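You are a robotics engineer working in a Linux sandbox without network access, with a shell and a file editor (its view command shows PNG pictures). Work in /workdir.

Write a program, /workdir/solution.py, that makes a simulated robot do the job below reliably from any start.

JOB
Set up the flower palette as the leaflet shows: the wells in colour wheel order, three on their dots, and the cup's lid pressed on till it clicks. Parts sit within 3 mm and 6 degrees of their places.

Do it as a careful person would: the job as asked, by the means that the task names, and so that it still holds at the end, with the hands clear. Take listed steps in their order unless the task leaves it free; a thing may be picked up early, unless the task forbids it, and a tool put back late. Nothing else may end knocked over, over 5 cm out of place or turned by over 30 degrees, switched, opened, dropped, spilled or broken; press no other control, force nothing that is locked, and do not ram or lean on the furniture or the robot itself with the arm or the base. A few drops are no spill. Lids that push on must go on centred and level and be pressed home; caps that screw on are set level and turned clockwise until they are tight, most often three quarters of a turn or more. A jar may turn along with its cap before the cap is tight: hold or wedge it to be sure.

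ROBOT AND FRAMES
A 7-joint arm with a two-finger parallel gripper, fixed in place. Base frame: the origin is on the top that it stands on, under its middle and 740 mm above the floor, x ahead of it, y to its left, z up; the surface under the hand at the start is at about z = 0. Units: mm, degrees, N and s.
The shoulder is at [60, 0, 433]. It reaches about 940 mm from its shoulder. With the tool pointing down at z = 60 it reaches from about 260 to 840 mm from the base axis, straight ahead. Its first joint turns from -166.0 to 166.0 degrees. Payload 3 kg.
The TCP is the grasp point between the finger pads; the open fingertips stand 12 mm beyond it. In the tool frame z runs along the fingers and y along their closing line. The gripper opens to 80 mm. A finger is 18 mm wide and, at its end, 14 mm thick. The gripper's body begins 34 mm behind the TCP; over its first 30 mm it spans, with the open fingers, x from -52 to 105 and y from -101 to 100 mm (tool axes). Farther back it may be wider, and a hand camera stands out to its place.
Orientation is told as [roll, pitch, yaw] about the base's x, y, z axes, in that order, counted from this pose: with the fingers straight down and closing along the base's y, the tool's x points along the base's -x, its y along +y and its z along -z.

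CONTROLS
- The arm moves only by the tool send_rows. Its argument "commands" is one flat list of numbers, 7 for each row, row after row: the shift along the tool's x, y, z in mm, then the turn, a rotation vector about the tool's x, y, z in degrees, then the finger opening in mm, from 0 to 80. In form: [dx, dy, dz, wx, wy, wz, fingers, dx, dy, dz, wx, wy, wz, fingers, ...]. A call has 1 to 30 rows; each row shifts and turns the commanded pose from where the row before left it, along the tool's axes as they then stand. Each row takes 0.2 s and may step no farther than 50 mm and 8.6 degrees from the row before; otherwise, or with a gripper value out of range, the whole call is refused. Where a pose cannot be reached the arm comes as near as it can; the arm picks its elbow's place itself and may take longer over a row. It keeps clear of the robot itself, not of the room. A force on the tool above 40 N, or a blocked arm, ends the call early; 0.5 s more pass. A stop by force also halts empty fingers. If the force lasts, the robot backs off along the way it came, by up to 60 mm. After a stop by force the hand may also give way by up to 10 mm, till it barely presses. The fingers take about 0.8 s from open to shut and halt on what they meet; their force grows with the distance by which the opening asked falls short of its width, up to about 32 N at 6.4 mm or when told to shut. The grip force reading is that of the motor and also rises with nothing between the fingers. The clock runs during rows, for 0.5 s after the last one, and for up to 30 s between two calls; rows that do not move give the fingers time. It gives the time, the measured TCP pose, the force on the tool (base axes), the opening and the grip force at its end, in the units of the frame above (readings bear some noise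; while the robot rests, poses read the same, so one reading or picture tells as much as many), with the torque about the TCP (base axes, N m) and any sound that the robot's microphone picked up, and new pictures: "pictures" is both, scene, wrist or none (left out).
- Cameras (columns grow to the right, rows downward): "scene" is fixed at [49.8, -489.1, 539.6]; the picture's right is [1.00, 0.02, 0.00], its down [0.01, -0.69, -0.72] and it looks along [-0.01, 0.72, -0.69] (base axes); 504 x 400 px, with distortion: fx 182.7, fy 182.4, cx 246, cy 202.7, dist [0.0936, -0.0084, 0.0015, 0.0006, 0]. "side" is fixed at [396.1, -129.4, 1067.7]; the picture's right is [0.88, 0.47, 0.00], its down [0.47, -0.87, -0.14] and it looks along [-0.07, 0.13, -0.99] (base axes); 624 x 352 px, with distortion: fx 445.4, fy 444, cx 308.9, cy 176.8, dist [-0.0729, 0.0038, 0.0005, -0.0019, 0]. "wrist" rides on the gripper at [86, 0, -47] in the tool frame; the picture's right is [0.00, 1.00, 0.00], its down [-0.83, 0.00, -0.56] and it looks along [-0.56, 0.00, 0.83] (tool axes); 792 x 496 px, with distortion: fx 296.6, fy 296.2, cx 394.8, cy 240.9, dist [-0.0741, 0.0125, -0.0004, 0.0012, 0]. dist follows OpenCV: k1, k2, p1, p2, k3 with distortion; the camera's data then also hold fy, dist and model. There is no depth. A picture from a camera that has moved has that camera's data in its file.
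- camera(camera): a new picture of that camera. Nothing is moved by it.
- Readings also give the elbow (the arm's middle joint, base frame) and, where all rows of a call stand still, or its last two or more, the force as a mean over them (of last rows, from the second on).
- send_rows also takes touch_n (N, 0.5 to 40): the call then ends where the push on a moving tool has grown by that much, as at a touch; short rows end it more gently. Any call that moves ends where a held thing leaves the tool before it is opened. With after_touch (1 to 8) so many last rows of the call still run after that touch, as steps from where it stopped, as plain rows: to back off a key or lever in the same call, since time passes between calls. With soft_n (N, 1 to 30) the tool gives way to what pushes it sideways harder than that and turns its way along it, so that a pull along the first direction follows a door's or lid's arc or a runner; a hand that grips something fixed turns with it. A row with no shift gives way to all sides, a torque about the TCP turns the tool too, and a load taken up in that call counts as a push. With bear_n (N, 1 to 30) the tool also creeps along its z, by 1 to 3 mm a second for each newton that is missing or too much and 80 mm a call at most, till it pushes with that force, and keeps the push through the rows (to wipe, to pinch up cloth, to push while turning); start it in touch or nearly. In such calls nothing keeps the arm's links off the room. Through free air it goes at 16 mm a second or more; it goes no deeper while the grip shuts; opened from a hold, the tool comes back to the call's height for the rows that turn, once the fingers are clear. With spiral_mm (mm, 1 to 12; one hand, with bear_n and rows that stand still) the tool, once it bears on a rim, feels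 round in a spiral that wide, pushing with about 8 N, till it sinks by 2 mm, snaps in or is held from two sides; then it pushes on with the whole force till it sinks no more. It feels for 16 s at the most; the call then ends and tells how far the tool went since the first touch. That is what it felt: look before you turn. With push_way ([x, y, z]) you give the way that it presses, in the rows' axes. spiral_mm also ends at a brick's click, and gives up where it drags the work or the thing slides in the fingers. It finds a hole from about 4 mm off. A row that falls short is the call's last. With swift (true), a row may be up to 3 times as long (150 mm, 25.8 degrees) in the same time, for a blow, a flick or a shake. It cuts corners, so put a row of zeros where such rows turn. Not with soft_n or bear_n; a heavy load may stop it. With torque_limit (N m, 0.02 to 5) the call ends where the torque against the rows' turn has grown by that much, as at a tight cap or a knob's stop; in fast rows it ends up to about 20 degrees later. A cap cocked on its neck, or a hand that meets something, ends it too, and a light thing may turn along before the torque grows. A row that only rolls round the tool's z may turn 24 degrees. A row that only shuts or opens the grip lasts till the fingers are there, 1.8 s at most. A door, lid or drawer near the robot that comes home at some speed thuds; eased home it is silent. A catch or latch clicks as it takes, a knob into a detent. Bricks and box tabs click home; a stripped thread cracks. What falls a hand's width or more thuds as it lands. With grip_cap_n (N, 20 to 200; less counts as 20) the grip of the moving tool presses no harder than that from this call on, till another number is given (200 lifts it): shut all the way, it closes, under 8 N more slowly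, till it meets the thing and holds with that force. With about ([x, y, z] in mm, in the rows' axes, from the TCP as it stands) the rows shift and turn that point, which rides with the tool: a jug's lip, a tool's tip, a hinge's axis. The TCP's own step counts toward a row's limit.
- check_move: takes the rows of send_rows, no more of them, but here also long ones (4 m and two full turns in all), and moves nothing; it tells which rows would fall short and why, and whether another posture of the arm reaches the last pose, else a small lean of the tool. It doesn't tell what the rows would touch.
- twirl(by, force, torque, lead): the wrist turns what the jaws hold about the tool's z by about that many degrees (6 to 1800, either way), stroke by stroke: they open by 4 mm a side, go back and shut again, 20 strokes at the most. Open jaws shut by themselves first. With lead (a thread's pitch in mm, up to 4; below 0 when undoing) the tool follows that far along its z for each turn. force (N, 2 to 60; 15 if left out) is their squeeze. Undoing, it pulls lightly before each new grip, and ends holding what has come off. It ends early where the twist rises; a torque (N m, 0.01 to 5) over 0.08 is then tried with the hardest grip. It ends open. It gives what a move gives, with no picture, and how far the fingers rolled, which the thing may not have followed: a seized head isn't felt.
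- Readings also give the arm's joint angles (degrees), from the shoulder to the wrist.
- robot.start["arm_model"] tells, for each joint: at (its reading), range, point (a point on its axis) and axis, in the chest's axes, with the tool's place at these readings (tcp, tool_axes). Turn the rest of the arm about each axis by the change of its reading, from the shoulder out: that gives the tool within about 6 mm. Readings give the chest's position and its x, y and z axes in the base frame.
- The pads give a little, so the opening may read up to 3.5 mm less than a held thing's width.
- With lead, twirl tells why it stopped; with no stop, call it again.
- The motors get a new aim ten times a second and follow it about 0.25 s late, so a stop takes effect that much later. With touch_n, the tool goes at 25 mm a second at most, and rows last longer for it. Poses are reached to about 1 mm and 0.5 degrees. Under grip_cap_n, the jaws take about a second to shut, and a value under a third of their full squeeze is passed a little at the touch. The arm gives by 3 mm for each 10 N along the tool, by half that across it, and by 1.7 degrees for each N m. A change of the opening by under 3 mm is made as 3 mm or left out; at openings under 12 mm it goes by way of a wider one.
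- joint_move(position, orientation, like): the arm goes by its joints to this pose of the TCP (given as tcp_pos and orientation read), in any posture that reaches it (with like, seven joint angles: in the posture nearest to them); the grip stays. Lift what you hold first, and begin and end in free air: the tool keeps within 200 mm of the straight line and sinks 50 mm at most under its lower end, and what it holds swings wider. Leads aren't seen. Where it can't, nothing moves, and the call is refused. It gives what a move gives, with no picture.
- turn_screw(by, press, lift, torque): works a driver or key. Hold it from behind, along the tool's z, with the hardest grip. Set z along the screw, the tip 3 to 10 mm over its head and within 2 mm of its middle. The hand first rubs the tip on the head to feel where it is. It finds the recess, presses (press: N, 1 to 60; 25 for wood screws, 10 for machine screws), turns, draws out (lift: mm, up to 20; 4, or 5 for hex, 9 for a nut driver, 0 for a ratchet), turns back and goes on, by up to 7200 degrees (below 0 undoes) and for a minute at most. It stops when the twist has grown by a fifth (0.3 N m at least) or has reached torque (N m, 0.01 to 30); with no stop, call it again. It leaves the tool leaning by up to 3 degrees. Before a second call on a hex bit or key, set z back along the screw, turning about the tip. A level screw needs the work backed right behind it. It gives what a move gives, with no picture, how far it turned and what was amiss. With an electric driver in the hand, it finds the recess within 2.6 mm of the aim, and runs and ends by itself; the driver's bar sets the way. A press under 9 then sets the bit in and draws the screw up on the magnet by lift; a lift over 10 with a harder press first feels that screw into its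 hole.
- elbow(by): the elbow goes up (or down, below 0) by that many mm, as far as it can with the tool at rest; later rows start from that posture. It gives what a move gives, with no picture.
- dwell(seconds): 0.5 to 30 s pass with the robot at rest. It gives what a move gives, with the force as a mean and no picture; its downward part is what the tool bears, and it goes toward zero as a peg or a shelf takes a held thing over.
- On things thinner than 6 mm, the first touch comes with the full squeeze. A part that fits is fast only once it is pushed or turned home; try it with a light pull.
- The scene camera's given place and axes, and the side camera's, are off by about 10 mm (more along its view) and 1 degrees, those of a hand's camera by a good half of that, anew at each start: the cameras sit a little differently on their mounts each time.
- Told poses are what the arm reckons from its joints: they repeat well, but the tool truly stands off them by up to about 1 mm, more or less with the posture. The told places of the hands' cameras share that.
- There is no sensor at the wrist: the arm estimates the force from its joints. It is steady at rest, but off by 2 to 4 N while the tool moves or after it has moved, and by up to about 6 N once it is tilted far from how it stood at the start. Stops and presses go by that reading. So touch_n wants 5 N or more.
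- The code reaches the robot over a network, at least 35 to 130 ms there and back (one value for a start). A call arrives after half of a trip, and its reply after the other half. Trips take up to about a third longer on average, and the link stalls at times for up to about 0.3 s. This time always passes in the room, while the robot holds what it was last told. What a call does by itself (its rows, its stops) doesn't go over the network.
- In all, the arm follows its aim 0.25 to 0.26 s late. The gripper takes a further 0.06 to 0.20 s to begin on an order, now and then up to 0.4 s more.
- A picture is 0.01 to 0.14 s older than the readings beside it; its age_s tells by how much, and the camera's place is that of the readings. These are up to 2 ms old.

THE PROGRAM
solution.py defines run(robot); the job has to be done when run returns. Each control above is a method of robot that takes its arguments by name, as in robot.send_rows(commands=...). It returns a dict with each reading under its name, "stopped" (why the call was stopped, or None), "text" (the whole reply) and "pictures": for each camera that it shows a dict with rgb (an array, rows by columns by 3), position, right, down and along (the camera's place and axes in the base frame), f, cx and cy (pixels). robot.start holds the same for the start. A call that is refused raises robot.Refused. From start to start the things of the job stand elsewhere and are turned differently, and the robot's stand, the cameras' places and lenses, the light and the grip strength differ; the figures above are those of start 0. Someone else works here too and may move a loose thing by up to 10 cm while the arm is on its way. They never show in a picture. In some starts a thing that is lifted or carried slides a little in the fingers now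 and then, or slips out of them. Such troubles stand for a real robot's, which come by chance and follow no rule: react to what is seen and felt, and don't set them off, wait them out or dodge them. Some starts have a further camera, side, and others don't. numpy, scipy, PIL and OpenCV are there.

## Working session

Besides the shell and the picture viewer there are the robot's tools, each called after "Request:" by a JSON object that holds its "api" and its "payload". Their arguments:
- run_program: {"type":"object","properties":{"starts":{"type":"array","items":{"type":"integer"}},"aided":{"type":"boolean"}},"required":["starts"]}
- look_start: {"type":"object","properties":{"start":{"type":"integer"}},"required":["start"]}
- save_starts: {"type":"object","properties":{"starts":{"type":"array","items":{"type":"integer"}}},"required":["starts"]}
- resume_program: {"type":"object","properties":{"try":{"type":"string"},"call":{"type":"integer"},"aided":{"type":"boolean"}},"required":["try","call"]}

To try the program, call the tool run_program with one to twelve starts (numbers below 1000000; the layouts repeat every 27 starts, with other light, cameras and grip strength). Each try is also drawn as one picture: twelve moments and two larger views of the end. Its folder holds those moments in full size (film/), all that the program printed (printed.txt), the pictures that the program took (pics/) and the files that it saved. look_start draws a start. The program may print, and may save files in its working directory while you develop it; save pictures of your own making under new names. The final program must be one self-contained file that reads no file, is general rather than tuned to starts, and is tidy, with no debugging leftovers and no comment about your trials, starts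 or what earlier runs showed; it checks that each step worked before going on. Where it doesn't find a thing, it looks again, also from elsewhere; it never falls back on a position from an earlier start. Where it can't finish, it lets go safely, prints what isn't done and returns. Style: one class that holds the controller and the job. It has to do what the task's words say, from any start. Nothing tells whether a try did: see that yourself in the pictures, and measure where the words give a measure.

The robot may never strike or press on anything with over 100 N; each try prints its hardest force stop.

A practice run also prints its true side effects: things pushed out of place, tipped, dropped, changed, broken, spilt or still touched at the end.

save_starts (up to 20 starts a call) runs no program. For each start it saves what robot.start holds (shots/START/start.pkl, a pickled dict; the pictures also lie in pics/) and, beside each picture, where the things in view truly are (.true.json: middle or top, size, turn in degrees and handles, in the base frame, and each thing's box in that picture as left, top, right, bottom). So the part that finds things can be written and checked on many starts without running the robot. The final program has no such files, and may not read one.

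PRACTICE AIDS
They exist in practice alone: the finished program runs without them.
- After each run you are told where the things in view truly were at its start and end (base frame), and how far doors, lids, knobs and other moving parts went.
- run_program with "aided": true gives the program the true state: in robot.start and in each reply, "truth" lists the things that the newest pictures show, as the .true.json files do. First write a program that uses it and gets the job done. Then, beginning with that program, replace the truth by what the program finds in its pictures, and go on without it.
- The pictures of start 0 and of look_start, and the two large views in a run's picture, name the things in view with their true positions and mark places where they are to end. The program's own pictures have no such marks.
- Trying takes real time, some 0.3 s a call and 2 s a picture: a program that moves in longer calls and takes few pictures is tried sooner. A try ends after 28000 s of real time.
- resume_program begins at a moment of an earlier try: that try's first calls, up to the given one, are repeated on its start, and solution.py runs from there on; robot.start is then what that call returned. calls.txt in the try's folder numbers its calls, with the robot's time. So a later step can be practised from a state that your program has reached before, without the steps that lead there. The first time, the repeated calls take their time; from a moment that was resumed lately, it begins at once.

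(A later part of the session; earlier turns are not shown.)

```bash
cd /workdir; awk '/PLAN lid/{n++} n==1' runs/024_start10/log.txt | cut -c1-170 | sed 's/q \[[^]]*\]//' | grep -v ' j t' | tail -42 | head -36;  grep -B22 -A18 "way to the plum" runs/024_start10/log.txt | cut -c1-170 | sed 's/q \[[^]]*\]//' | grep -v ' j t'
```

```text
  436 s t570.5 [364.1 -193.4 29.0] F [-1 1 -1] w15.0  {'pictures': 'wrist'}  
    match lid q0.58 d [-0.4 0.5 0.0 -0.0 -0.1 -0.0] tilt 0 err [0.4 -1.1 0.2 -0.0]
    match lid q0.67 d [1.0 0.7 1.7 -0.0 -0.0 -0.1] tilt 0 err [-0.9 -0.5 1.9 -0.0]
    match lid q0.67 d [1.1 0.6 1.7 -0.0 -0.0 -0.4] tilt 0 err [-0.9 -0.4 1.9 -0.0]
    grip [-0.9 -0.7 23.1 0.0 0.0 0.1] true-in-hand [0.3 -0.3 -12.0] tilt 0
  437 s t572.4 [363.7 -193.1 81.3] F [-0 -0 -2] w15.0    
  441 s t576.6 [305.2 157.8 132.1] F [0 2 -1] w15.0  {'pictures': 'wrist'}  
    match lid q0.60 d [0.9 0.2 -0.0 -0.0 0.0 -0.0] tilt 0 err [-0.0 -2.3 2.0 -0.0]
    match lid q0.60 d [0.5 0.1 -0.3 -0.0 0.4 -0.0] tilt 0 err [0.2 -1.9 1.7 -0.0]
    match lid q0.60 d [0.6 0.2 -0.2 -0.0 0.3 0.1] tilt 0 err [0.1 -2.0 1.8 -0.0]
    grip [-1.8 -0.9 23.1 0.0 0.0 0.1] true-in-hand [-0.1 -0.3 -12.1] tilt 0
    match cup q0.75 d [0.3 0.8 0.6 -0.0 0.1 -0.1] tilt 0 err [0.9 -0.6 -0.3 0.0]
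  442 s t577.9 [305.9 159.3 105.3] F [-0 1 -2] w15.9    
  443 s t578.7 [305.9 159.3 105.2] F [-0 1 -2] w16.5  {'pictures': 'wrist'}  
    match lid q0.64 d [0.0 0.4 -0.0 0.0 -0.0 -0.0] tilt 0 err [0.0 -2.0 2.1 -0.0]
    match lid q0.65 d [-0.8 0.3 -0.8 -0.0 0.5 0.2] tilt 0 err [0.4 -1.3 1.3 -0.0]
    match lid q0.65 d [-0.7 0.5 -0.8 -0.0 0.4 0.7] tilt 0 err [0.5 -1.4 1.3 -0.0]
    grip [-1.9 -1.3 23.1 0.0 0.0 0.1] true-in-hand [0.2 0.2 -12.2] tilt 0
    match cup q0.70 d [0.1 -0.2 0.7 -0.0 -0.0 0.1] tilt 0 err [1.0 -0.8 0.4 0.0]
    goal [305.9 159.5 80.5]
  444 s t579.5 [305.9 159.3 105.2] F [-0 1 -2] w16.5    
  445 s t580.9 [306.0 159.4 92.9] F [0 1 -3] w16.5  {'touch_n': 9}  
  446 s t582.8 [306.1 159.2 87.0] F [-0 1 0] w16.5  {'touch_n': 6} stopped in row 6: touch 
  447 s t583.8 [307.0 159.8 91.5] F [0 1 -2] w16.5    
  448 s t585.4 [307.6 158.8 87.7] F [-2 0 1] w16.5  {'touch_n': 6} stopped in row 5: touch 
  449 s t586.4 [306.5 160.7 91.2] F [-0 -0 -1] w16.5    
  450 s t588.0 [306.7 159.8 87.8] F [-1 -1 -0] w16.5  {'touch_n': 6} stopped in row 5: touch 
  451 s t589.0 [305.4 160.6 92.2] F [0 -1 -2] w16.5    
  452 s t590.7 [305.5 160.1 87.5] F [0 1 -0] w16.5  {'touch_n': 6} stopped in row 5: touch 
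  453 s t591.7 [304.5 159.9 92.2] F [2 -1 -2] w16.5    
  454 s t593.4 [304.8 159.8 87.1] F [-1 1 -1] w16.5  {'touch_n': 6} stopped in row 5: touch 
  455 s t594.4 [305.0 157.9 91.8] F [-0 1 -2] w16.5    
  456 s t596.6 [304.2 158.1 83.4] F [-0 -1 1] w16.5  {'touch_n': 6} stopped in row 8: touch 
INSERT lid [2.0 -0.7 2.9 0.0 0.0 0.0]
HEARD {'heard': 'snap'}
  457 s t598.9 [304.8 158.3 82.0] F [-0 0 1] w16.5  {'touch_n': 20} stopped in row 9: touch ['heard: snap']
  177 s t238.1 [392.2 524.8 26.5] F [-0 1 -2] w31.2  {'pictures': 'wrist'}  
    match plum q0.58 d [-0.4 -0.8 0.0 -0.3 0.0 -0.0] tilt 0 err [0.1 -0.4 -0.1 -0.3]
    match plum q0.60 d [-0.4 -0.8 0.1 -0.5 0.5 0.1] tilt 0 err [0.1 -0.4 0.1 -0.5]
    match plum q0.60 d [-0.4 -0.8 0.1 -0.5 0.5 0.1] tilt 0 err [0.1 -0.4 0.0 -0.5]
    grip [6.0 0.8 22.6 0.2 -30.0 0.0] true-in-hand [-11.6 -0.3 -7.7] tilt 0
  178 s t240.0 [392.7 524.6 78.9] F [-1 -2 -1] w31.2    
  183 s t245.8 [218.7 108.5 88.6] F [-2 0 0] w31.2  {'pictures': 'wrist'}  
    match plum q0.53 d [-0.9 1.7 0.0 -0.0 0.0 -0.0] tilt 0 err [1.1 0.0 0.0 -0.3]
    match plum q0.54 d [-0.8 1.7 0.3 -0.1 0.2 -0.1] tilt 0 err [1.0 -0.1 0.4 -0.3]
    match plum q0.54 d [-0.7 1.8 0.4 -0.1 0.2 -0.1] tilt 0 err [1.0 -0.1 0.4 -0.4]
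    grip [6.9 -1.0 22.5 0.3 -30.0 0.0] true-in-hand [-11.4 0.4 -7.9] tilt 0
    match palette q0.69 d [0.4 -0.3 1.2 -0.0 -0.2 0.3] tilt 0 err [1.4 -0.3 -0.4 -0.4]
  184 s t247.2 [217.2 109.0 61.1] F [-2 -1 -0] w30.9    
  185 s t247.9 [217.1 109.0 61.2] F [-2 -1 -0] w30.9  {'pictures': 'wrist'}  
    match plum q0.47 d [0.6 0.7 -0.0 -0.5 -0.1 -0.0] tilt 3 err [1.4 -1.4 3.6 -0.7]
    match plum q0.64 d [0.7 0.1 -1.5 0.2 -2.4 -0.1] tilt 3 err [1.0 -0.9 2.1 -0.1]
    match plum q0.54 d [1.7 0.6 3.4 -1.3 1.3 -3.6] tilt 3 err [0.3 -1.9 7.0 -1.5]
    grip [4.8 -2.7 19.2 -0.6 -31.3 4.2] true-in-hand [-12.1 -0.2 -9.4] tilt 3
    match palette q0.59 d [-0.0 -0.1 0.1 0.1 -0.1 0.3] tilt 0 err [1.4 -0.3 -0.2 -0.3]
!! A step didn't work: the way to the plum well's place has changed.
  186 s t249.3 [217.3 109.0 88.6] F [-2 -1 -1] w30.9    
  189 s t252.4 [319.0 -72.1 75.9] F [-1 -0 -1] w30.9  {'pictures': 'wrist'}  
    match plum q0.39 d [-0.1 -0.4 0.0 0.1 0.0 0.0] tilt 5 err [0.0 -1.4 7.8 -0.9]
    match plum q0.41 d [-0.1 -0.3 0.5 -0.2 1.1 -0.2] tilt 5 err [-0.0 -1.5 8.3 -1.2]
    match plum q0.42 d [-0.2 -0.6 0.2 0.5 1.7 -1.3] tilt 5 err [0.1 -1.1 8.0 -0.5]
    grip [4.9 -2.3 19.2 -0.6 -31.4 4.2] true-in-hand [-11.5 0.2 -9.4] tilt 5
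  190 s t253.7 [318.7 -72.1 48.2] F [-2 1 -1] w30.9    
  191 s t254.5 [318.8 -72.1 47.7] F [-2 1 -1] w30.9  {'pictures': 'wrist'}  
    match plum q0.39 d [-0.3 0.3 -0.0 0.0 -0.0 -0.0] tilt 5 err [-1.0 -1.7 7.6 -1.9]
    match plum q0.39 d [-0.3 0.2 0.2 0.1 0.5 -0.4] tilt 5 err [-0.9 -1.6 7.8 -1.8]
    match plum q0.42 d [-0.4 -0.4 0.5 1.6 1.2 -2.0] tilt 5 err [-0.8 -1.0 8.1 -0.2]
    grip [5.2 -2.6 19.2 -0.7 -31.4 4.2] true-in-hand [-12.9 0.1 -9.4] tilt 5
    goal [319.1 -72.3 22.9]
  192 s t255.4 [318.9 -72.1 47.7] F [-2 1 -1] w30.9    
  193 s t257.3 [319.2 -71.9 29.8] F [-2 0 1] w30.9  {'touch_n': 9} stopped in row 5: touch 
INSERT plum [-0.1 -0.4 6.9 0.0 0.0 0.0]
!! A step didn't work: something is in the way below the hand.
```

```bash
cd /workdir; ls; wc -l src/*
```

```text
col.py
corr8.npy
dev.py
e1.py
e2.py
ed.py
explore.py
geo.py
kin.py
lay.py
lidx.py
log.txt
m8.npy
m_a.txt
m_b.txt
mk.sh
mock.py
mont.py
pics
runs
shots
sm.sh
solution.py
src
start0
t1.py
t10.py
t11.py
t12.py
t13.py
t14.py
t15.py
t16.py
t17.py
t18.py
t19.py
t2.py
t20.py
t21.py
t22.py
t23.py
t24.py
t25.py
t26.py
t27.py
t28.py
t29.py
t3.py
t30.py
t31.py
t32.py
t33.py
t4.py
t5.py
t6.py
t7.py
t8.py
t9.py
  149 src/a_head.py
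  300 src/b_motion.py
  278 src/c_vision.py
  508 src/d_job.py
   74 src/x_log.py
   11 src/x_push.py
 1320 total
```

```bash
cd /workdir; cat src/a_head.py src/b_motion.py
```

```text
"""Set up the flower palette: the dish, the twelve wells, the cup and its lid.

Lengths are in mm and angles in degrees. A pose is a 4 x 4 matrix in the base frame. A part's
origin is the middle of its foot; a well's x runs to its tip, the palette's to the yellow seat.
"""
import itertools
from collections import namedtuple
from types import SimpleNamespace

import cv2
import numpy as np
from scipy.optimize import least_squares
from scipy.spatial import ConvexHull
from scipy.spatial.transform import Rotation
from scipy.stats import siegelslopes


def pose(x=0.0, y=0.0, z=0.0, yaw=0.0, pitch=0.0, roll=0.0):
    matrix = np.eye(4)
    matrix[:3, :3] = Rotation.from_euler("ZYX", [yaw, pitch, roll], degrees=True).as_matrix()
    matrix[:3, 3] = x, y, z
    return matrix


def shifted(frame, shift):
    matrix = frame.copy()
    matrix[:len(shift), 3] += shift
    return matrix


def placed(frame, points):
    return points @ frame[:3, :3].T + frame[:3, 3]


def heading(frame):
    return np.degrees(np.arctan2(-frame[0, 1], frame[1, 1]))


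def upright(frame):
    return pose(*frame[:3, 3], heading(frame))


def turn_between(a, b):
    return np.degrees(Rotation.from_matrix(a[:3, :3].T @ b[:3, :3]).as_rotvec())


def differ(a, b, shift, turn):
    return np.linalg.norm(a[:3, 3] - b[:3, 3]) > shift or np.linalg.norm(turn_between(a, b)) > turn


def wrapped(angle):
    return (angle + 180) % 360 - 180


def circle(radius, sides=24):
    angle = np.arange(sides) * 2 * np.pi / sides
    return radius * np.c_[np.cos(angle), np.sin(angle)]


def outward(outline):
    side = np.roll(outline, -1, 0) - outline
    return np.c_[side[:, 1], -side[:, 0]] / np.linalg.norm(side, axis=1)[:, None]


def grown(outline, by):
    after = outward(outline)
    before = np.roll(after, 1, 0)
    return outline + by * (after + before) / (1 + (after * before).sum(1))[:, None]


def level(outline, z):
    return np.c_[outline, np.full(len(outline), z)]


def prism(outline, foot, top):
    return np.r_[level(outline, foot), level(outline, top)]


def box(xs, ys, zs):
    return np.array([(x, y, z) for x in xs for y in ys for z in zs], float)


# The paints in wheel order: hue, and brightness against the well's white rim.
PAINTS = {
    "yellow": (48, 1.2), "amber": (34, 1.15), "orange": (16, 1.2), "red": (0, 1.05), "rose": (337, 1.17),
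    "plum": (327, 0.65), "violet": (263, 0.9), "ultramarine": (237, 0.7), "sky blue": (208, 1.1),
    "teal": (178, 0.65), "green": (122, 0.55), "lime": (75, 0.9)}

# The parts. A wall is (outline, top, foot, facing, shading). It faces outward (1) or inward (-1);
# shading says whether the level face is sure to be the brighter one at its top and at its foot.
PETAL = np.array([(28, 0), (12, 16), (-4, 16), (-28, 5), (-28, -5), (-4, -16), (12, -16)])
SEATS = [pose(yaw=-30 * k) @ pose(94, 0, 14) for k in range(12)]
DOTS = {"yellow": 0, "red": 3, "ultramarine": 7}
DOT_PLACES = np.array([placed(SEATS[k], np.array([3.5, 0, 0.2])) for k in DOTS.values()])
WALLS = {
    "well": [(PETAL, 20, 0, 1, (1, 0)), (grown(PETAL, -1.6), 20, 16.5, -1, (1, 0))],
    "dish": [(circle(52.2, 32), 13, 0, 1, (1, 0)), (circle(49, 32), 13, None, -1, (1, 0)),
             (circle(26.3), 26, None, 1, (1, 0)), (circle(22.9), 26, None, -1, (1, 0))],
    "cup": [(circle(22.1), 46, 0, 1, (0, 0)), (circle(19), 46, None, -1, (1, 0))],
    "lid": [(circle(23.4), 10.5, 7.2, 1, (0, 0)), (circle(9, 12), 23.6, None, 1, (0, 0))],
    "palette": [(circle(131, 96), 14, None, 1, (0, 0)),
                (circle(55.8, 32), 19, 14, 1, (1, 1)), (circle(53.3, 32), 19, 14, -1, (1, 1))]
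    + [(placed(seat, level(grown(PETAL, by), 0))[:, :2], 19, 14, facing, (1, 1))
       for seat in SEATS for by, facing in ((1.15, -1), (3.65, 1))],
}
BODIES = {
    "well": [prism(PETAL, 0, 20)],
    "dish": [prism(circle(52, 16), 0, 13), prism(circle(26, 16), 0, 26)],
    "cup": [prism(circle(22, 16), 0, 46)],
    "lid": [prism(circle(23.5, 16), 0, 10.5), prism(circle(9, 8), 0, 25)],
    "palette": [prism(circle(131, 24), 0, 19)],
}
# How well a part's edges must fit a picture: where it is expected, and anywhere else.
LEAST_FIT = {"well": (0.33, 0.35), "dish": (0.38, 0.45), "cup": (0.38, 0.45), "lid": (0.38, 0.48), "palette": (0.3, 0.36)}
# The leaflet's steps: each part, what it goes on, and its pose there.
STEPS = {"dish": ("palette", pose(z=14)), **{name: ("palette", seat) for name, seat in zip(PAINTS, SEATS)},
         "cup": ("dish", pose(z=3.5)), "lid": ("cup", pose(z=39))}
# How each kind is handled: the fingertips' height above its foot, its width, the opening to let it go,
# how far the hand rises to be clear of it, and how deep its seat is.
Hold = namedtuple("Hold", "tips width release rise depth")
HOLDS = {"well": Hold(7.5, 32, 37, 25, 5), "dish": Hold(14.5, 52, 68, 25, 5),
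         "cup": Hold(28, 44, 60, 33, 23), "lid": Hold(12.5, 17, 36, 25, 7)}
# From the leaflet's foot: the leaflet, and the space behind it, above it and at the side wall that the arm keeps out of.
LEAFLET = np.r_[box((0, 193), (-320, 320), (0,)), box((96,), (-320, 320), (265,))]
KEEP_OUT = [box((195, 600), (-1500, 1500), (0, 1500)), box((15, 600), (-1500, 1500), (560, 1500)),
            box((-1500, 600), (565, 1500), (0, 1500))]

# The arm. The hand frame is the tool frame turned over: z runs up the fingers, x to the camera.
LINKS = [(0, 333, 0), (0, 0, -90), (0, 316, 90), (82.5, 0, 90), (-82.5, 384, -90), (0, 0, 90), (88, 0, 90)]
JOINT_SIGN = np.array([1, 1, 1, -1, 1, -1, 1])
JOINT_ZERO = np.array([0, 0, 0, 0, 0, 180, 45])
ARM_FOOT = pose(60, 0, 100)
SHOULDER = np.array([60, 0, 433.0])
FLANGE = pose(z=207, yaw=135, roll=180)
CAMERA = np.array([86, 0, 47.0])
PLATE = box((-193, 147), (-130, 216), (70, 100))
POLE = prism(circle(35, 8) + (-160, 185), 100, 1500)
HAND = [box((-20, 20), (-102, 102), (36, 116)), box((-52, -20), (-16, 16), (49, 87))] + [
    np.array([(x, y, z) for x, z in side for y in (-15, 15)], float)
    for side in ([(79, 68), (100, 55), (94, 90), (114, 75)], [(20, 96), (20, 110), (84, 76), (94, 90)])]
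FINGER = [box((-9, 9), (0, 14), (-12, 20)), box((-10, 10), (0, 31), (20, 36))]
# Balls that cover the arm: link (0 is the base), x, y, z in the link's frame, radius.
BALLS = np.array([
    (0, 0, 0, 50, 78), (0, -60, 0, 50, 80), (0, 0, 0, 100, 65), (0, -100, 0, 50, 70),
    (1, 0, -80, 0, 60), (1, 0, -30, 0, 60), (1, 0, -20, -60, 60), (1, 0, 0, -120, 60), (1, 0, 0, -170, 60),
    (2, 0, 0, 30, 60), (2, 0, 0, 80, 60), (2, 0, -60, 20, 60), (2, 0, -120, 0, 60), (2, 0, -170, 0, 60),
    (3, 0, 0, -100, 60), (3, 80, 60, 0, 55), (4, 0, 0, 60, 55), (4, -80, 80, 0, 60),
    (5, 0, 0, -220, 60), (5, 0, 50, -180, 50), (5, 0, 85, -120, 35), (5, 0, 92, -70, 35), (5, 0, 65, 0, 62),
    (6, 0, 0, 0, 50), (6, 80, -10, 0, 50), (6, 80, 35, 0, 52), (7, 0, 0, 70, 50), (7, 45, 45, 85, 32)])


class PaletteJob:
    """Drives the arm through the job, with the wrist camera as its eye."""

    def __init__(self, robot):
        self.robot = robot
        self.reply = robot.start
        self.range = np.array(robot.start["arm_model"]["range"], float)
        self.aim = self.hand()
        self.opening = 80.0
        self.mount = np.zeros(6)
        self.white = np.ones(3, np.float32)
        self.edges = {kind: self.edge_model(walls) for kind, walls in WALLS.items()}
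        self.bodies = {kind: [self.solid(body) for body in bodies] for kind, bodies in BODIES.items()}
        self.hand_solids = [self.solid(block) for block in HAND]
        self.finger_solids = [self.solid(block) for block in FINGER]
        self.hand_skin = np.concatenate([self.skin(block) for block in HAND])
        self.finger_skin = np.concatenate([self.skin(block) for block in FINGER])
        self.stand = [(np.eye(4), self.solid(block)) for block in (PLATE, POLE)]
        self.furniture = []
        self.parts = {}
        self.home = set()
        self.spots = []
        self.failed = []
        self.way_back = []
        self.held = None
        self.clicked = False

    # Geometry: a solid is a convex body, given by the directions and distances of its bounding planes.

    @staticmethod
    def solid(corners):
        ways = np.delete(box((-1, 0, 1), (-1, 0, 1), (-1, 0, 1)), 13, 0)
        ways = np.r_[ConvexHull(corners).equations[:, :3], ways]
        ways = np.unique(np.round(ways / np.linalg.norm(ways, axis=1)[:, None], 4), axis=0)
        return ways, (corners @ ways.T).max(0)

    @staticmethod
    def skin(corners):
        """Points about 10 mm apart along the edges of a block of eight corners."""
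        pairs = [(corners[i], corners[i | bit]) for i in range(8) for bit in (1, 2, 4) if not i & bit]
        return np.concatenate([np.linspace(a, b, int(np.linalg.norm(b - a) / 10) + 2) for a, b in pairs])

    @staticmethod
    def gaps(points, solids):
        """How far each point is from the nearest of the (frame, solid) pairs."""
        nearest = np.full(points.shape[:-1], np.inf)
        for frame, (ways, limits) in solids:
            beyond = (points - frame[:3, 3]) @ (frame[:3, :3] @ ways.T) - limits
            nearest = np.minimum(nearest, beyond.max(-1))
        return nearest

    @staticmethod
    def hidden(eye, points, solids, margin=0.0):
        """Which points cannot be seen from the eye for one of the solids, grown by the margin."""
        blocked = np.zeros(len(points), bool)
        for frame, (ways, limits) in solids:
            ways = frame[:3, :3] @ ways.T
            rate = (eye - points) @ ways + 1e-9
            share = (limits + margin - (points - frame[:3, 3]) @ ways) / rate
            enters = np.where(rate < 0, share, 0).max(1).clip(0, None)
            blocked |= enters < np.where(rate > 0, share, 1).min(1).clip(None, 1)
        return blocked

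    @staticmethod
    def kind(name):
        return "well" if name in PAINTS else name

    @staticmethod
    def called(name):
        return f"{name} well" if name in PAINTS else name

    def things(self, *but):
        """The solids of the parts that stand about."""
        but += (self.held.name,) if self.held else ()
        return [(frame, body) for name, frame in self.parts.items() if name not in but
                for body in self.bodies[self.kind(name)]]

    # Kinematics and clearances.

    @staticmethod
    def link(index, angles):
        a, d, alpha = LINKS[index]
        turn = np.tile(pose(z=d), (len(angles), 1, 1))
        turn[:, 0, 0] = turn[:, 1, 1] = np.cos(angles)
        turn[:, 1, 0] = np.sin(angles)
        turn[:, 0, 1] = -np.sin(angles)
        return pose(a, roll=alpha) @ turn

    def frames(self, joints):
        """The frames of the base, the seven links and the hand, for each row of joint readings."""
        angles = np.radians(joints * JOINT_SIGN + JOINT_ZERO)
        frames = [np.tile(ARM_FOOT, (len(joints), 1, 1))]
        for index in range(7):
            frames.append(frames[-1] @ self.link(index, angles[:, index]))
        return np.stack(frames + [frames[-1] @ FLANGE], 1)

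    def solve(self, hand):
        """Joint readings that give this pose of the hand, one set for every few degrees of the last joint."""
        t7 = np.radians(np.arange(*self.range[6], 3.0) + JOINT_ZERO[6])
        sixth = hand @ np.linalg.inv(FLANGE) @ np.linalg.inv(self.link(6, t7))
        v = np.einsum("nji,nj->ni", sixth[:, :3, :3], SHOULDER - sixth[:, :3, 3])
        offset, upper, fore = LINKS[3][0], LINKS[2][1], LINKS[4][1]
        a, b = np.hypot(upper, offset), np.hypot(fore, offset)
        solutions = []
        with np.errstate(invalid="ignore"):
            t4 = np.arccos((a * a + b * b - (v * v).sum(1)) / (2 * a * b))
            t4 += np.arctan2(upper, offset) + np.arctan2(fore, offset) - 2 * np.pi
            elbow = self.link(3, t4)
            u = np.array([-offset, 0, -upper]) @ elbow[:, :3, :3] - (-offset, fore, 0)
            bend = np.arcsin(u[:, 1] / np.hypot(v[:, 0], v[:, 1]))
            for t6 in np.array([bend, np.pi - bend]) - np.arctan2(v[:, 1], v[:, 0]):
                wrist = self.link(5, t6)
                w = np.einsum("nij,nj->ni", wrist[:, :3, :3], v) * np.sign(u[:, :1])
                t5 = np.arctan2(-w[:, 1], w[:, 0])
                third = sixth[:, :3, :3] @ (elbow @ self.link(4, t5) @ wrist)[:, :3, :3].transpose(0, 2, 1)
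                for side in (1, -1):
                    t1 = np.arctan2(side * third[:, 1, 2], side * third[:, 0, 2])
                    t2 = side * np.arccos(third[:, 2, 2].clip(-1, 1))
                    t3 = np.arctan2(side * third[:, 2, 1], -side * third[:, 2, 0])
                    solutions.append(np.c_[t1, t2, t3, t4, t5, t6, t7])
        joints = (np.degrees(np.concatenate(solutions)) - JOINT_ZERO) * JOINT_SIGN
        joints[:, 5] = wrapped(joints[:, 5] - 90) + 90
        return joints[((joints > self.range[:, 0]) & (joints < self.range[:, 1])).all(1)]

    def arm_room(self, frames):
        """The links' spare clearance to the robot itself and to the furniture, for each posture."""
        link, radius = BALLS[:, 0], BALLS[:, 4]
        balls = np.einsum("nbij,bj->nbi", frames[:, link, :3], np.c_[BALLS[:, 1:4], np.ones(len(BALLS))])
        trunk, wrist, moving = link <= 2, link >= 5, link >= 3
        apart = np.linalg.norm(balls[:, trunk, None] - balls[:, None, wrist], axis=-1)
        apart -= radius[trunk, None] + radius[wrist]
        hand = frames[:, -1]
        in_hand = (balls[:, link <= 5] - hand[:, None, :3, 3]) @ hand[:, :3, :3]
        to_hand = self.gaps(in_hand, [(np.eye(4), solid) for solid in self.hand_solids]) - radius[link <= 5]
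        to_room = self.gaps(balls[:, moving], self.stand + self.furniture) - radius[moving]
        to_table = balls[:, moving, 2] - radius[moving] - 55
        return np.c_[apart.min(1), to_hand, to_room - 5, to_table].min(1) - 14

    def hand_points(self, hands, opening, load):
        finger = self.finger_skin + (0, opening / 2, 0)
        skin = np.r_[self.hand_skin, finger, finger * (1, -1, 1)]
        if load:
            skin = np.r_[skin, placed(load.grip, np.concatenate(BODIES[self.kind(load.name)]))]
        return skin @ hands[:, :3, :3].transpose(0, 2, 1) + hands[:, None, :3, 3]

    def hand_room(self, hands, opening, load=None):
        """The spare clearance of the hand and its load to the stand and the furniture, for each pose."""
        hands = np.asarray(hands)
        points = self.hand_points(hands, opening, load)
        corners = (PLATE - hands[:, None, :3, 3]) @ hands[:, :3, :3]
        poked = self.gaps(corners, [(np.eye(4), solid) for solid in self.hand_solids])
        return np.c_[self.gaps(points, self.stand[:1]), self.gaps(points, self.furniture) - 2, poked].min(1) - 7

    def low_room(self, hands, opening, things, load=None):
        """The clearance of the hand and its load to the table and these things, for each pose."""
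        points = self.hand_points(np.asarray(hands), opening, load)
        room = points[..., 2].copy()
        low = room < 95
        for frame, body in things:
            near = low & (np.abs(points[..., :2] - frame[:2, 3]).max(-1) < body[1].max() + 20)
            room[near] = np.minimum(room[near], self.gaps(points[near], [(frame, body)]))
        return room.min(1)

    def postures(self, hand, spare=9.0):
        """The postures for a pose of the hand that have this much room to spare, and how awkward each is."""
        joints = self.solve(hand)
        if not len(joints):
            return joints, np.zeros(0)
        play = np.minimum(joints - self.range[:, 0], self.range[:, 1] - joints).min(1)
        room = np.minimum(self.arm_room(self.frames(joints)), 3 * (play - 3))
        cost = np.abs(joints[:, [2, 4]]) @ (0.8, 0.4) + 3 * (25 - room).clip(0, None)
        for failed in self.failed:
            cost += 150 * np.exp(-np.abs(joints - failed).max(1) / 25)
        return joints[room > spare], cost[room > spare]

    # Motion.

    def hand(self):
        roll, pitch, yaw = self.reply["orientation"]
        return pose(*self.reply["tcp_pos"], yaw, pitch, roll) @ pose(yaw=180)

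    def joints(self):
        return np.array(self.reply["joint angles"], float)

    def rows_to(self, goals, step):
        rows, here = [], self.aim
        for goal in goals:
            shift, turn = goal[:3, 3] - here[:3, 3], turn_between(here, goal)
            count = int(max(np.linalg.norm(shift) / step, np.linalg.norm(turn) / 7)) + 1
            axes = here[:3, :3]
            for _ in range(count):
                rows += [*(shift @ axes / count * (1, -1, -1)), *(turn / count * (1, -1, -1)), self.opening]
                axes = axes @ Rotation.from_rotvec(turn / count, degrees=True).as_matrix()
            here = goal
        return [float(number) for number in rows]

    def reachable(self, *goals):
        return "fall short" not in self.robot.check_move(commands=self.rows_to(goals, 25))["text"]

    def glide(self, *goals, step=25.0, touch=None, pictures="none"):
        """Move the hand in straight lines. Returns whether it got there without a stop."""
        begin = self.aim
        guard = {"touch_n": touch} if touch else {}
        self.reply = self.robot.send_rows(commands=self.rows_to(goals, step), pictures=pictures, **guard)
        self.clicked |= "snap" in str(self.reply.get("heard"))
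        self.aim = goals[-1]
        if "on the row's line" in (self.reply["stopped"] or "") and len(goals) == 1:
            line = self.aim[:3, 3] - begin[:3, 3]
            share = (self.hand()[:3, 3] - begin[:3, 3]) @ line / max(line @ line, 1e-6)
            self.aim = shifted(self.aim, (np.clip(share, 0, 1) - 1) * line)
        elif self.reply["stopped"]:
            self.aim = self.hand()
        self.check_hold()
        return not self.reply["stopped"]

    def check_hold(self):
        if self.held and self.reply["grip_width"] < self.held.width - 4:
            name, frame, self.held = self.held.name, self.hand() @ self.held.grip, None
            self.parts[name] = pose(*frame[:2, 3], 4, heading(frame))
            raise RuntimeError(f"the {self.called(name)} slipped out of the fingers")

    def fingers(self, opening, pictures="none"):
        self.opening = float(opening)
        self.glide(self.aim, pictures=pictures)

    def path_is_clear(self, way):
        """Whether straight joint moves through these postures keep their distance from everything."""
        joints = np.concatenate([np.linspace(a, b, int(np.abs(b - a).max() / 2.5) + 3) for a, b in zip(way, way[1:])])
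        frames = self.frames(joints)
        room = self.arm_room(frames)
        if room.min() < min(0, room[0] - 1):
            return False
        hands, opening = frames[:, -1], self.reply["grip_width"]
        if self.held and (hands @ self.held.grip)[:, 2, 2].min() < np.cos(np.radians(25)):
            return False
        rooms = (self.hand_room(hands, opening, self.held) - 3, hands[:, 2, 3] - 65,
                 self.low_room(hands, opening, self.things(), self.held) - 10)
        return all(room.min() >= min(0, room[0] - 1, room[-1] - 1) for room in rooms)

    def route(self, goal):
        """Postures that lead to the goal round the base, low and without tipping what is held."""
        start = self.joints()
        if not self.held and self.path_is_clear([start, goal]):
            return [goal]
        hands = self.frames(np.linspace(start, goal, 25))[:, -1]
        yaws = np.unwrap([heading(hand) for hand in hands], period=360)[[0, -1]]
        x, y, z = (hands[[0, -1], :3, 3] - SHOULDER * (1, 1, 0)).T
        ends = np.c_[np.hypot(x, y), np.arctan2(y, x), z, yaws, -np.degrees(np.arcsin(hands[[0, -1], 2, 0]))]
        count = int(np.abs(goal - start).max() / 40) + 1
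        detours = [(lift, push, whole) for lift in (0, 20, 45, 90, 160) for push in (0, 40, -40, 90, -90, 150)
                   for whole in (False, True)]
        for lift, push, whole in sorted(detours, key=lambda d: d[0] + 0.3 * abs(d[1]) + 10 * d[2]):
            shares = np.linspace(0, 1, count + 1 + bool(lift or push or whole))
            way = [start]
            for share in shares if whole else shares[1:-1]:
                radius, bearing, height, yaw, pitch = ends[0] + share * (ends[1] - ends[0])
                place = SHOULDER[:2] + (radius + push) * np.array([np.cos(bearing), np.sin(bearing)])
                joints, cost = self.postures(pose(*place, height + lift, yaw, pitch))
                if not len(joints):
                    break
                way.append(joints[(np.abs(joints - start - share * (goal - start)).sum(1) + 0.3 * cost).argmin()])
            else:
                if self.path_is_clear(way + [goal]):
                    return way[1:] + [goal]
        return None

    def swing(self, joints, halvings=3):
        """Make a straight joint move, in halves if it is refused. Returns whether the arm got there."""
        hand = self.frames(joints[None])[0, -1]
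        orientation = Rotation.from_matrix((hand @ pose(yaw=180))[:3, :3]).as_euler("xyz", degrees=True)
        try:
            self.reply = self.robot.joint_move(
                position=hand[:3, 3].tolist(), orientation=orientation.tolist(), like=joints.tolist())
        except self.robot.Refused:
            if halvings and np.abs(joints - self.joints()).max() > 15:
                return self.swing((self.joints() + joints) / 2, halvings - 1) and self.swing(joints, halvings - 1)
            self.failed.append(joints)
            return False
        self.aim = self.hand() if self.reply["stopped"] else hand
        self.check_hold()
        if self.reply["stopped"]:
            raise RuntimeError("the arm was stopped on its way")
        return True

    def travel(self, goal):
        """Go through free air to a posture. Returns whether there was a way."""
        way = self.route(goal)
        return way is not None and all(self.swing(joints) for joints in way)

    def go_to(self, hands):
        """Travel to the handiest of these poses of the hand. Returns whether one was reached."""
        options = []
        for hand in hands:
            if self.hand_room([hand], self.opening)[0] > 10:
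                joints, cost = self.postures(hand)
                cost = cost + 0.25 * np.abs(joints - self.joints()).sum(1)
                options += [(cost.min(), joints[cost.argmin()])] if len(joints) else []
        return any(self.travel(joints) for _, joints in sorted(options, key=lambda option: option[0])[:4])
```

```bash
cd /workdir; cat src/c_vision.py
```

```text
    # Pictures.

    def view(self, picture):
        """A wrist picture, with the camera's told pose and the fingers that stand in its way."""
        told = pose(*picture["position"])
        axes = np.array([picture[axis] for axis in ("right", "down", "along")])
        told[:3, :3] = Rotation.from_matrix(axes.T).as_matrix()
        lens = np.array([[picture["f"], 0, picture["cx"]], [0, picture["fy"], picture["cy"]], [0, 0, 1.0]])
        fingers = [(self.hand() @ pose(yaw=yaw) @ pose(y=self.reply["grip_width"] / 2), solid)
                   for yaw in (0, 180) for solid in self.finger_solids]
        rgb = np.asarray(picture["rgb"], np.float32)
        return SimpleNamespace(told=told, lens=lens, dist=np.array(picture["dist"], float), fingers=fingers,
                               rgb=cv2.GaussianBlur(rgb, (0, 0), 1), log=np.log(cv2.GaussianBlur(rgb, (0, 0), 0.7) + 12))

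    def look(self):
        self.glide(self.aim, pictures="wrist")
        return self.view(self.reply["pictures"]["wrist"])

    def eye(self, view):
        return view.told @ pose(*self.mount)

    def project(self, view, points):
        local = placed(np.linalg.inv(self.eye(view)), points)
        x, y = np.moveaxis(local[..., :2] / np.maximum(local[..., 2:], 1), -1, 0)
        r2 = np.minimum(x * x + y * y, 4)
        k1, k2, p1, p2, k3 = view.dist
        radial = 1 + r2 * (k1 + r2 * (k2 + r2 * k3))
        bent = np.stack([x * radial + 2 * p1 * x * y + p2 * (r2 + 2 * x * x),
                         y * radial + 2 * p2 * x * y + p1 * (r2 + 2 * y * y)], -1)
        return bent * np.diag(view.lens)[:2] + view.lens[:2, 2]

    def onto_plane(self, view, pixels, z):
        flat = cv2.undistortPointsIter(np.array(pixels, float).reshape(-1, 1, 2), view.lens, view.dist, None, None,
                                       (cv2.TERM_CRITERIA_COUNT, 20, 0))[:, 0]
        eye = self.eye(view)
        rays = level(flat, 1) @ eye[:3, :3].T
        return eye[:3, 3] + rays * (z - eye[2, 3]) / np.minimum(rays[:, 2:], -1e-3)

    @staticmethod
    def sample(image, pixels):
        places = pixels.reshape(len(pixels), -1, 2).astype(np.float32)
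        values = cv2.remap(image, places, None, cv2.INTER_LINEAR, borderMode=cv2.BORDER_REPLICATE)
        return values.reshape(pixels.shape[:-1] + image.shape[2:])

    @staticmethod
    def inside(view, pixels, border=4):
        return ((pixels > border) & (pixels < np.array(view.rgb.shape[1::-1]) - 1 - border)).all(-1)

    def hsv(self, rgb):
        balanced = np.array(rgb / self.white, np.float32)
        return cv2.cvtColor(balanced.reshape(1, -1, 3), cv2.COLOR_RGB2HSV).reshape(balanced.shape)

    def covers(self, view, name):
        """The solids that may hide this part from the camera."""
        solids = self.things("palette", name) + self.stand[:1] + self.furniture[:1] + view.fingers
        if self.held and self.held.name != name:
            solids += [(self.hand() @ self.held.grip, body) for body in self.bodies[self.kind(self.held.name)]]
        return solids

    # Fitting a part's edges to a picture.

    @staticmethod
    def edge_model(walls):
        """Short edges as (end, end, normal, normal, way to the brighter side).

        An edge shows where just one of its normals faces the eye.
        """
        edges, up, none = [], np.array([0, 0, 1.0]), np.zeros(3)
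        for outline, top, foot, facing, shading in walls:
            normals = level(outward(outline) * facing, 0)
            for i, (a, b) in enumerate(zip(outline, np.roll(outline, -1, 0))):
                lines = [(np.r_[a, top], np.r_[b, top], up, none, -normals[i] * shading[0])]
                if foot is not None:
                    lines.append((np.r_[a, foot], np.r_[b, foot], normals[i], none, normals[i] * shading[1]))
                    if facing > 0 and top - foot > 15:
                        lines.append((np.r_[a, foot], np.r_[a, top], normals[i], normals[i - 1], none))
                for begin, end, *faces in lines:
                    cuts = np.linspace(begin, end, int(np.linalg.norm(end - begin) / 14) + 2)
                    edges += [(*ends, *faces) for ends in zip(cuts, cuts[1:])]
        return np.array(edges)

    def profiles(self, view, kind, frame, reach, covers):
        """For each edge in sight, the contrast across it in half pixels, and how it moves with the pose."""
        eye, edges = self.eye(view)[:3, 3], self.edges[kind]
        to_eye = placed(np.linalg.inv(frame), eye) - edges[:, 0]
        edges = edges[((to_eye * edges[:, 2]).sum(1) > 0) != ((to_eye * edges[:, 3]).sum(1) > 0)]
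        local = np.linspace(edges[:, 0], edges[:, 1], 9, axis=1)[:, 1:-1]
        points = placed(frame, local)
        pixels = self.project(view, points)
        probes = points[:, ::3].reshape(-1, 3)
        own = [(frame, body) for body in self.bodies[kind][1:]]
        covered = self.hidden(eye, probes, covers, 1.5) | self.hidden(eye, probes, own, -1)
        along = pixels[:, -1] - pixels[:, 0]
        length = np.linalg.norm(along, axis=1)
        seen = ~covered.reshape(-1, 3).any(1) & self.inside(view, pixels).all(1) & (length > 2)
        if seen.sum() < 8:
            return None
        across = (along[:, ::-1] * (1, -1))[seen] / length[seen, None]
        middles, pixels = local[seen, 3], pixels[seen]
        moved = np.array([self.project(view, placed(frame @ pose(*step), middles)) for step in 0.1 * np.eye(6)])
        rates = ((moved - pixels[:, 3]) * across).sum(2).T / 0.1
        span = int(min(1.3 * np.linalg.norm(rates * reach, axis=1).max(), 60)) + 4
        offsets = np.arange(-2 * span - 1, 2 * span + 2) / 2
        strips = self.sample(view.log, pixels[:, :, None] + offsets[:, None] * across[:, None, None]).mean(1)
        change = strips[:, 2:] - strips[:, :-2]
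        brighter = self.project(view, placed(frame, middles + edges[seen, 4])) - pixels[:, 3]
        wrong_way = change.sum(2) * np.round((brighter * across).sum(1), 3)[:, None] < 0
        return np.linalg.norm(change, axis=2) * np.where(wrong_way, 0, 1), rates

    def fit(self, view, kind, guess, spread, covers):
        """The pose near the guess that suits the picture's edges best, and how well it does, from 0 to 1.

        The spread is the guess's uncertainty along and about its axes, in the order that pose takes them.
        """
        spread = np.maximum(spread, 0.01)
        reach = 2 * spread
        found = self.profiles(view, kind, guess, reach, covers)
        if found is None:
            return guess, 0.0
        contrast, rates = found
        strength = contrast / (contrast + 0.06)
        strength -= cv2.blur(strength, (15, 1))
        middle, best = strength.shape[1] // 2, np.zeros((1, 6))
        random = np.random.default_rng(0)
        for scale, blur, keep in ((1, 2.5, 40), (0.2, 1.2, 10), (0.07, 0.6, 1)):
            steps = np.repeat(best, 4000 // len(best), 0) + random.uniform(-scale, scale, (4000, 6)) * reach
            steps = np.r_[best, steps.clip(-reach, reach)]
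            index = (np.rint(2 * steps @ rates.T).astype(int) + middle).clip(0, 2 * middle)
            score = cv2.GaussianBlur(strength, (13, 1), blur)[np.arange(len(rates)), index].sum(1)
            best = steps[np.argsort(0.05 * ((steps / spread) ** 2).sum(1) - score)[:keep]]
        step = best[0]
        for window in (4, 3, 3):
            found = self.profiles(view, kind, guess @ pose(*step), 0, covers)
            if found is None:
                return guess, 0.0
            contrast, rates = found
            rows, middle = np.arange(len(rates)), contrast.shape[1] // 2
            near = np.arange(middle - window, middle + window + 1)
            peaks = (contrast[:, near] >= contrast[:, near - 1]) & (contrast[:, near] > contrast[:, near + 1])
            index = near[(peaks * contrast[:, near] * np.exp(-((near - middle) / window) ** 2)).argmax(1)]
            left, top, right = (contrast[rows, index + k] for k in (-1, 0, 1))
            offset = (index - middle + ((right - left) / np.maximum(4 * top - 2 * left - 2 * right, 1e-6)).clip(-1, 1)) / 2
            weight = peaks.any(1) * top / (top + 0.04) / (1 + offset ** 2)
            normal = rates.T * weight / 0.4 ** 2
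            step = step + np.linalg.solve(normal @ rates + np.diag(spread ** -2), normal @ offset - step / spread ** 2)
        return guess @ pose(*step), weight.mean()

    # Finding things.

    def blobs(self, view, name, z):
        """Patches of a paint, as they would lie at this height: (centre, area, direction of length)."""
        hsv = self.hsv(view.rgb)
        mask = (np.abs(wrapped(hsv[..., 0] - PAINTS[name][0])) < 13) & (hsv[..., 1] > 0.37) & (hsv[..., 2] > 12)
        mask = cv2.morphologyEx(mask.astype(np.uint8), cv2.MORPH_OPEN, np.ones((3, 3), np.uint8))
        found = []
        for contour in cv2.findContours(mask, cv2.RETR_EXTERNAL, cv2.CHAIN_APPROX_NONE)[0]:
            if len(contour) < 16 or not self.inside(view, contour, 1).all():
                continue
            outline = self.onto_plane(view, contour, z)[:, :2]
            m = cv2.moments((outline - outline[0]).astype(np.float32))
            if m["m00"] > 60:
                centre = np.r_[outline[0] + np.array([m["m10"], m["m01"]]) / m["m00"], z]
                found.append((centre, m["m00"], np.degrees(np.arctan2(2 * m["mu11"], m["mu20"] - m["mu02"])) / 2))
        return found

    def rings(self, view, radius, z):
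        """The likeliest centres of a level ring of this radius and height."""
        corner = self.eye(view)[:2, 3] - 360
        grid = box(range(720), range(720), (z,)).reshape(720, 720, 3) + (*corner, 0)
        pixels = self.project(view, grid)
        flat = self.sample(view.log, pixels).mean(2)
        dx, dy = (np.gradient(flat, axis=axis) * self.inside(view, pixels) for axis in (0, 1))
        slopes = (dx + 1j * dy) ** 2 / (dx ** 2 + dy ** 2 + 0.02 ** 2)
        x, y = np.ogrid[-60:61, -60:61]
        ring = np.exp(-((np.hypot(x, y) - radius) / 1.5) ** 2 + 2j * np.arctan2(y, x))
        votes = sum(cv2.filter2D(part(slopes).astype(np.float32), -1, part(ring)) for part in (np.real, np.imag))
        peaks = np.argwhere(votes == cv2.dilate(votes, np.ones((21, 21))))
        return [grid[i, k] for i, k in peaks[np.argsort(-votes[tuple(peaks.T)])[:8]]]

    def colours(self, view, frame, outline, z):
        return self.sample(view.rgb, self.project(view, placed(frame, level(outline, z))))

    def looks_right(self, view, name, frame):
        """Whether what stands at this pose has the part's colour."""
        if name in PAINTS:
            hue, saturation, value = self.hsv(np.median(self.colours(view, frame, circle(6), 16.5), 0))
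            corners = grown(PETAL, -0.8)
            rim = np.linspace(corners, np.roll(corners, 1, 0), 5).reshape(-1, 2)
            value /= np.percentile(self.colours(view, frame, rim, 20)[:, 1], 80)
            hues, values = np.array(list(PAINTS.values())).T
            misses = np.hypot(wrapped(hue - hues) / 4, np.log(max(value, 0.01) / values) / 0.25)
            return saturation > 0.35 and list(PAINTS)[misses.argmin()] == name
        if name == "palette":
            return True
        radius, z = {"dish": (38, 3), "cup": (14, 46), "lid": (17, 10)}[name]
        hue, saturation, value = self.hsv(np.median(self.colours(view, frame, circle(radius), z), 0))
        value /= np.percentile(self.colours(view, frame, circle(radius + 25), 0)[:, 1], 75) + 1
        bluish = saturation > 0.2 and abs(hue - 195) < 30
        return {"dish": saturation < 0.25 and value > 0.5, "cup": bluish, "lid": value < 0.5 and not bluish}[name]

    def match(self, view, name, guess, spread):
        """The part's pose near the guess and the quality of the fit, which is 0 if it isn't there."""
        spread = np.array(spread, float)
        spread[3] *= name == "palette" or name in PAINTS
        frame, quality = self.fit(view, self.kind(name), guess, spread, self.covers(view, name))
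        return frame, quality if quality > LEAST_FIT[self.kind(name)][0] else 0.0

    def spot(self, view, name):
        """Where the picture shows the part, wherever that may be, and the quality of the fit, as with match."""
        if name == "palette":
            found = self.dots(view)
            guesses = [found[0]] if found else [
                pose(*centre[:2], 0, heading(self.parts[name])) for centre in self.rings(view, 55, 19)]
        elif name in PAINTS:
            guesses = [pose(*centre[:2], foot, direction + turn) @ pose(-1.5) for foot in (3, 16)
                       for centre, area, direction in self.blobs(view, name, foot + 17) if 400 < area < 1700
                       for turn in (0, 180)]
        else:
            radius, z = {"dish": (50.5, 13), "cup": (20, 46), "lid": (23.5, 10)}[name]
            guesses = [pose(*centre[:2], foot) for foot in (3, 16) for centre in self.rings(view, radius, foot + z)]
        best = None, 0.0
        for guess in guesses:
            top = placed(guess, np.array([[0, 0, 20.0]]))
            if not self.hidden(self.eye(view)[:3, 3], top, self.covers(view, name))[0]:
                frame, quality = self.match(view, name, guess, (3, 3, 2, 6, 0, 0))
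                quality -= 0.004 * max(guess[2, 3] - 3, 0)
                if quality > max(best[1], LEAST_FIT[self.kind(name)][1]) and self.looks_right(view, name, frame):
                    best = frame, quality
        return best

    def dots(self, view):
        """The palette's pose by its three dots, and the dots' pixels, or None."""
        model = DOT_PLACES[:, :2] @ (1, 1j)
        options = [[centre for centre, area, _ in self.blobs(view, name, DOT_PLACES[0, 2]) if 110 < area < 430]
                   for name in DOTS]
        least, best = 7, None
        for centres in map(np.array, itertools.product(*options)):
            seen = centres[:, :2] @ (1, 1j)
            stretch, origin = np.polyfit(model, seen, 1)
            miss = np.std(seen - stretch * model) + 20 * abs(abs(stretch) - 1)
            if miss < least:
                least = miss
                best = pose(origin.real, origin.imag, 0, np.angle(stretch, deg=True)), self.project(view, centres)
        return best

    def calibrate(self, sightings):
        """Find how the camera sits on its mount, and the palette with it, from several views of the dots."""
        def misses(values):
            self.mount = values[:6]
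            dots = placed(pose(*values[6:]), DOT_PLACES)
            pixels = [(self.project(view, dots) - seen).ravel() / 0.4 for view, seen in sightings]
            return np.r_[np.concatenate(pixels), values[:6] / (5, 5, 10, 0.7, 0.7, 0.7), values[8] / 0.3]

        palette = self.parts["palette"]
        result = least_squares(misses, np.r_[self.mount, palette[:3, 3], heading(palette)], loss="soft_l1")
        self.mount, self.parts["palette"] = result.x[:6], pose(*result.x[6:])
        return result

    def bare(self, views, points):
        """Which of these points show as bare table in any of the palette's views."""
        def tint(view, places):
            logs = np.log(self.sample(view.rgb, self.project(view, places)) / self.white + 2)
            return logs - logs.mean(-1, keepdims=True)

        around = placed(self.parts["palette"], level(circle(146, 72), 0))
        table = np.median(np.concatenate([tint(view, around) for view in views]), 0)
        return np.any([self.inside(view, self.project(view, points))
                       & (np.linalg.norm(tint(view, points) - table, axis=-1) < np.linalg.norm(table) / 2)
                       for view in views], 0)

    def leaflet_foot(self, views):
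        """The line where the bare table ends behind the palette, as a frame whose x points away."""
        along, across = np.arange(136, 240), np.arange(-100, 101, 8)
        points = placed(self.parts["palette"], box(along, across, (0,)).reshape(len(along), -1, 3))
        ends = along[np.cumsum(self.bare(views, points) - 0.5, 0).argmax(0)]
        slope, distance = siegelslopes(ends, across)
        return self.parts["palette"] @ pose(distance, yaw=-np.degrees(np.arctan(slope)))
```

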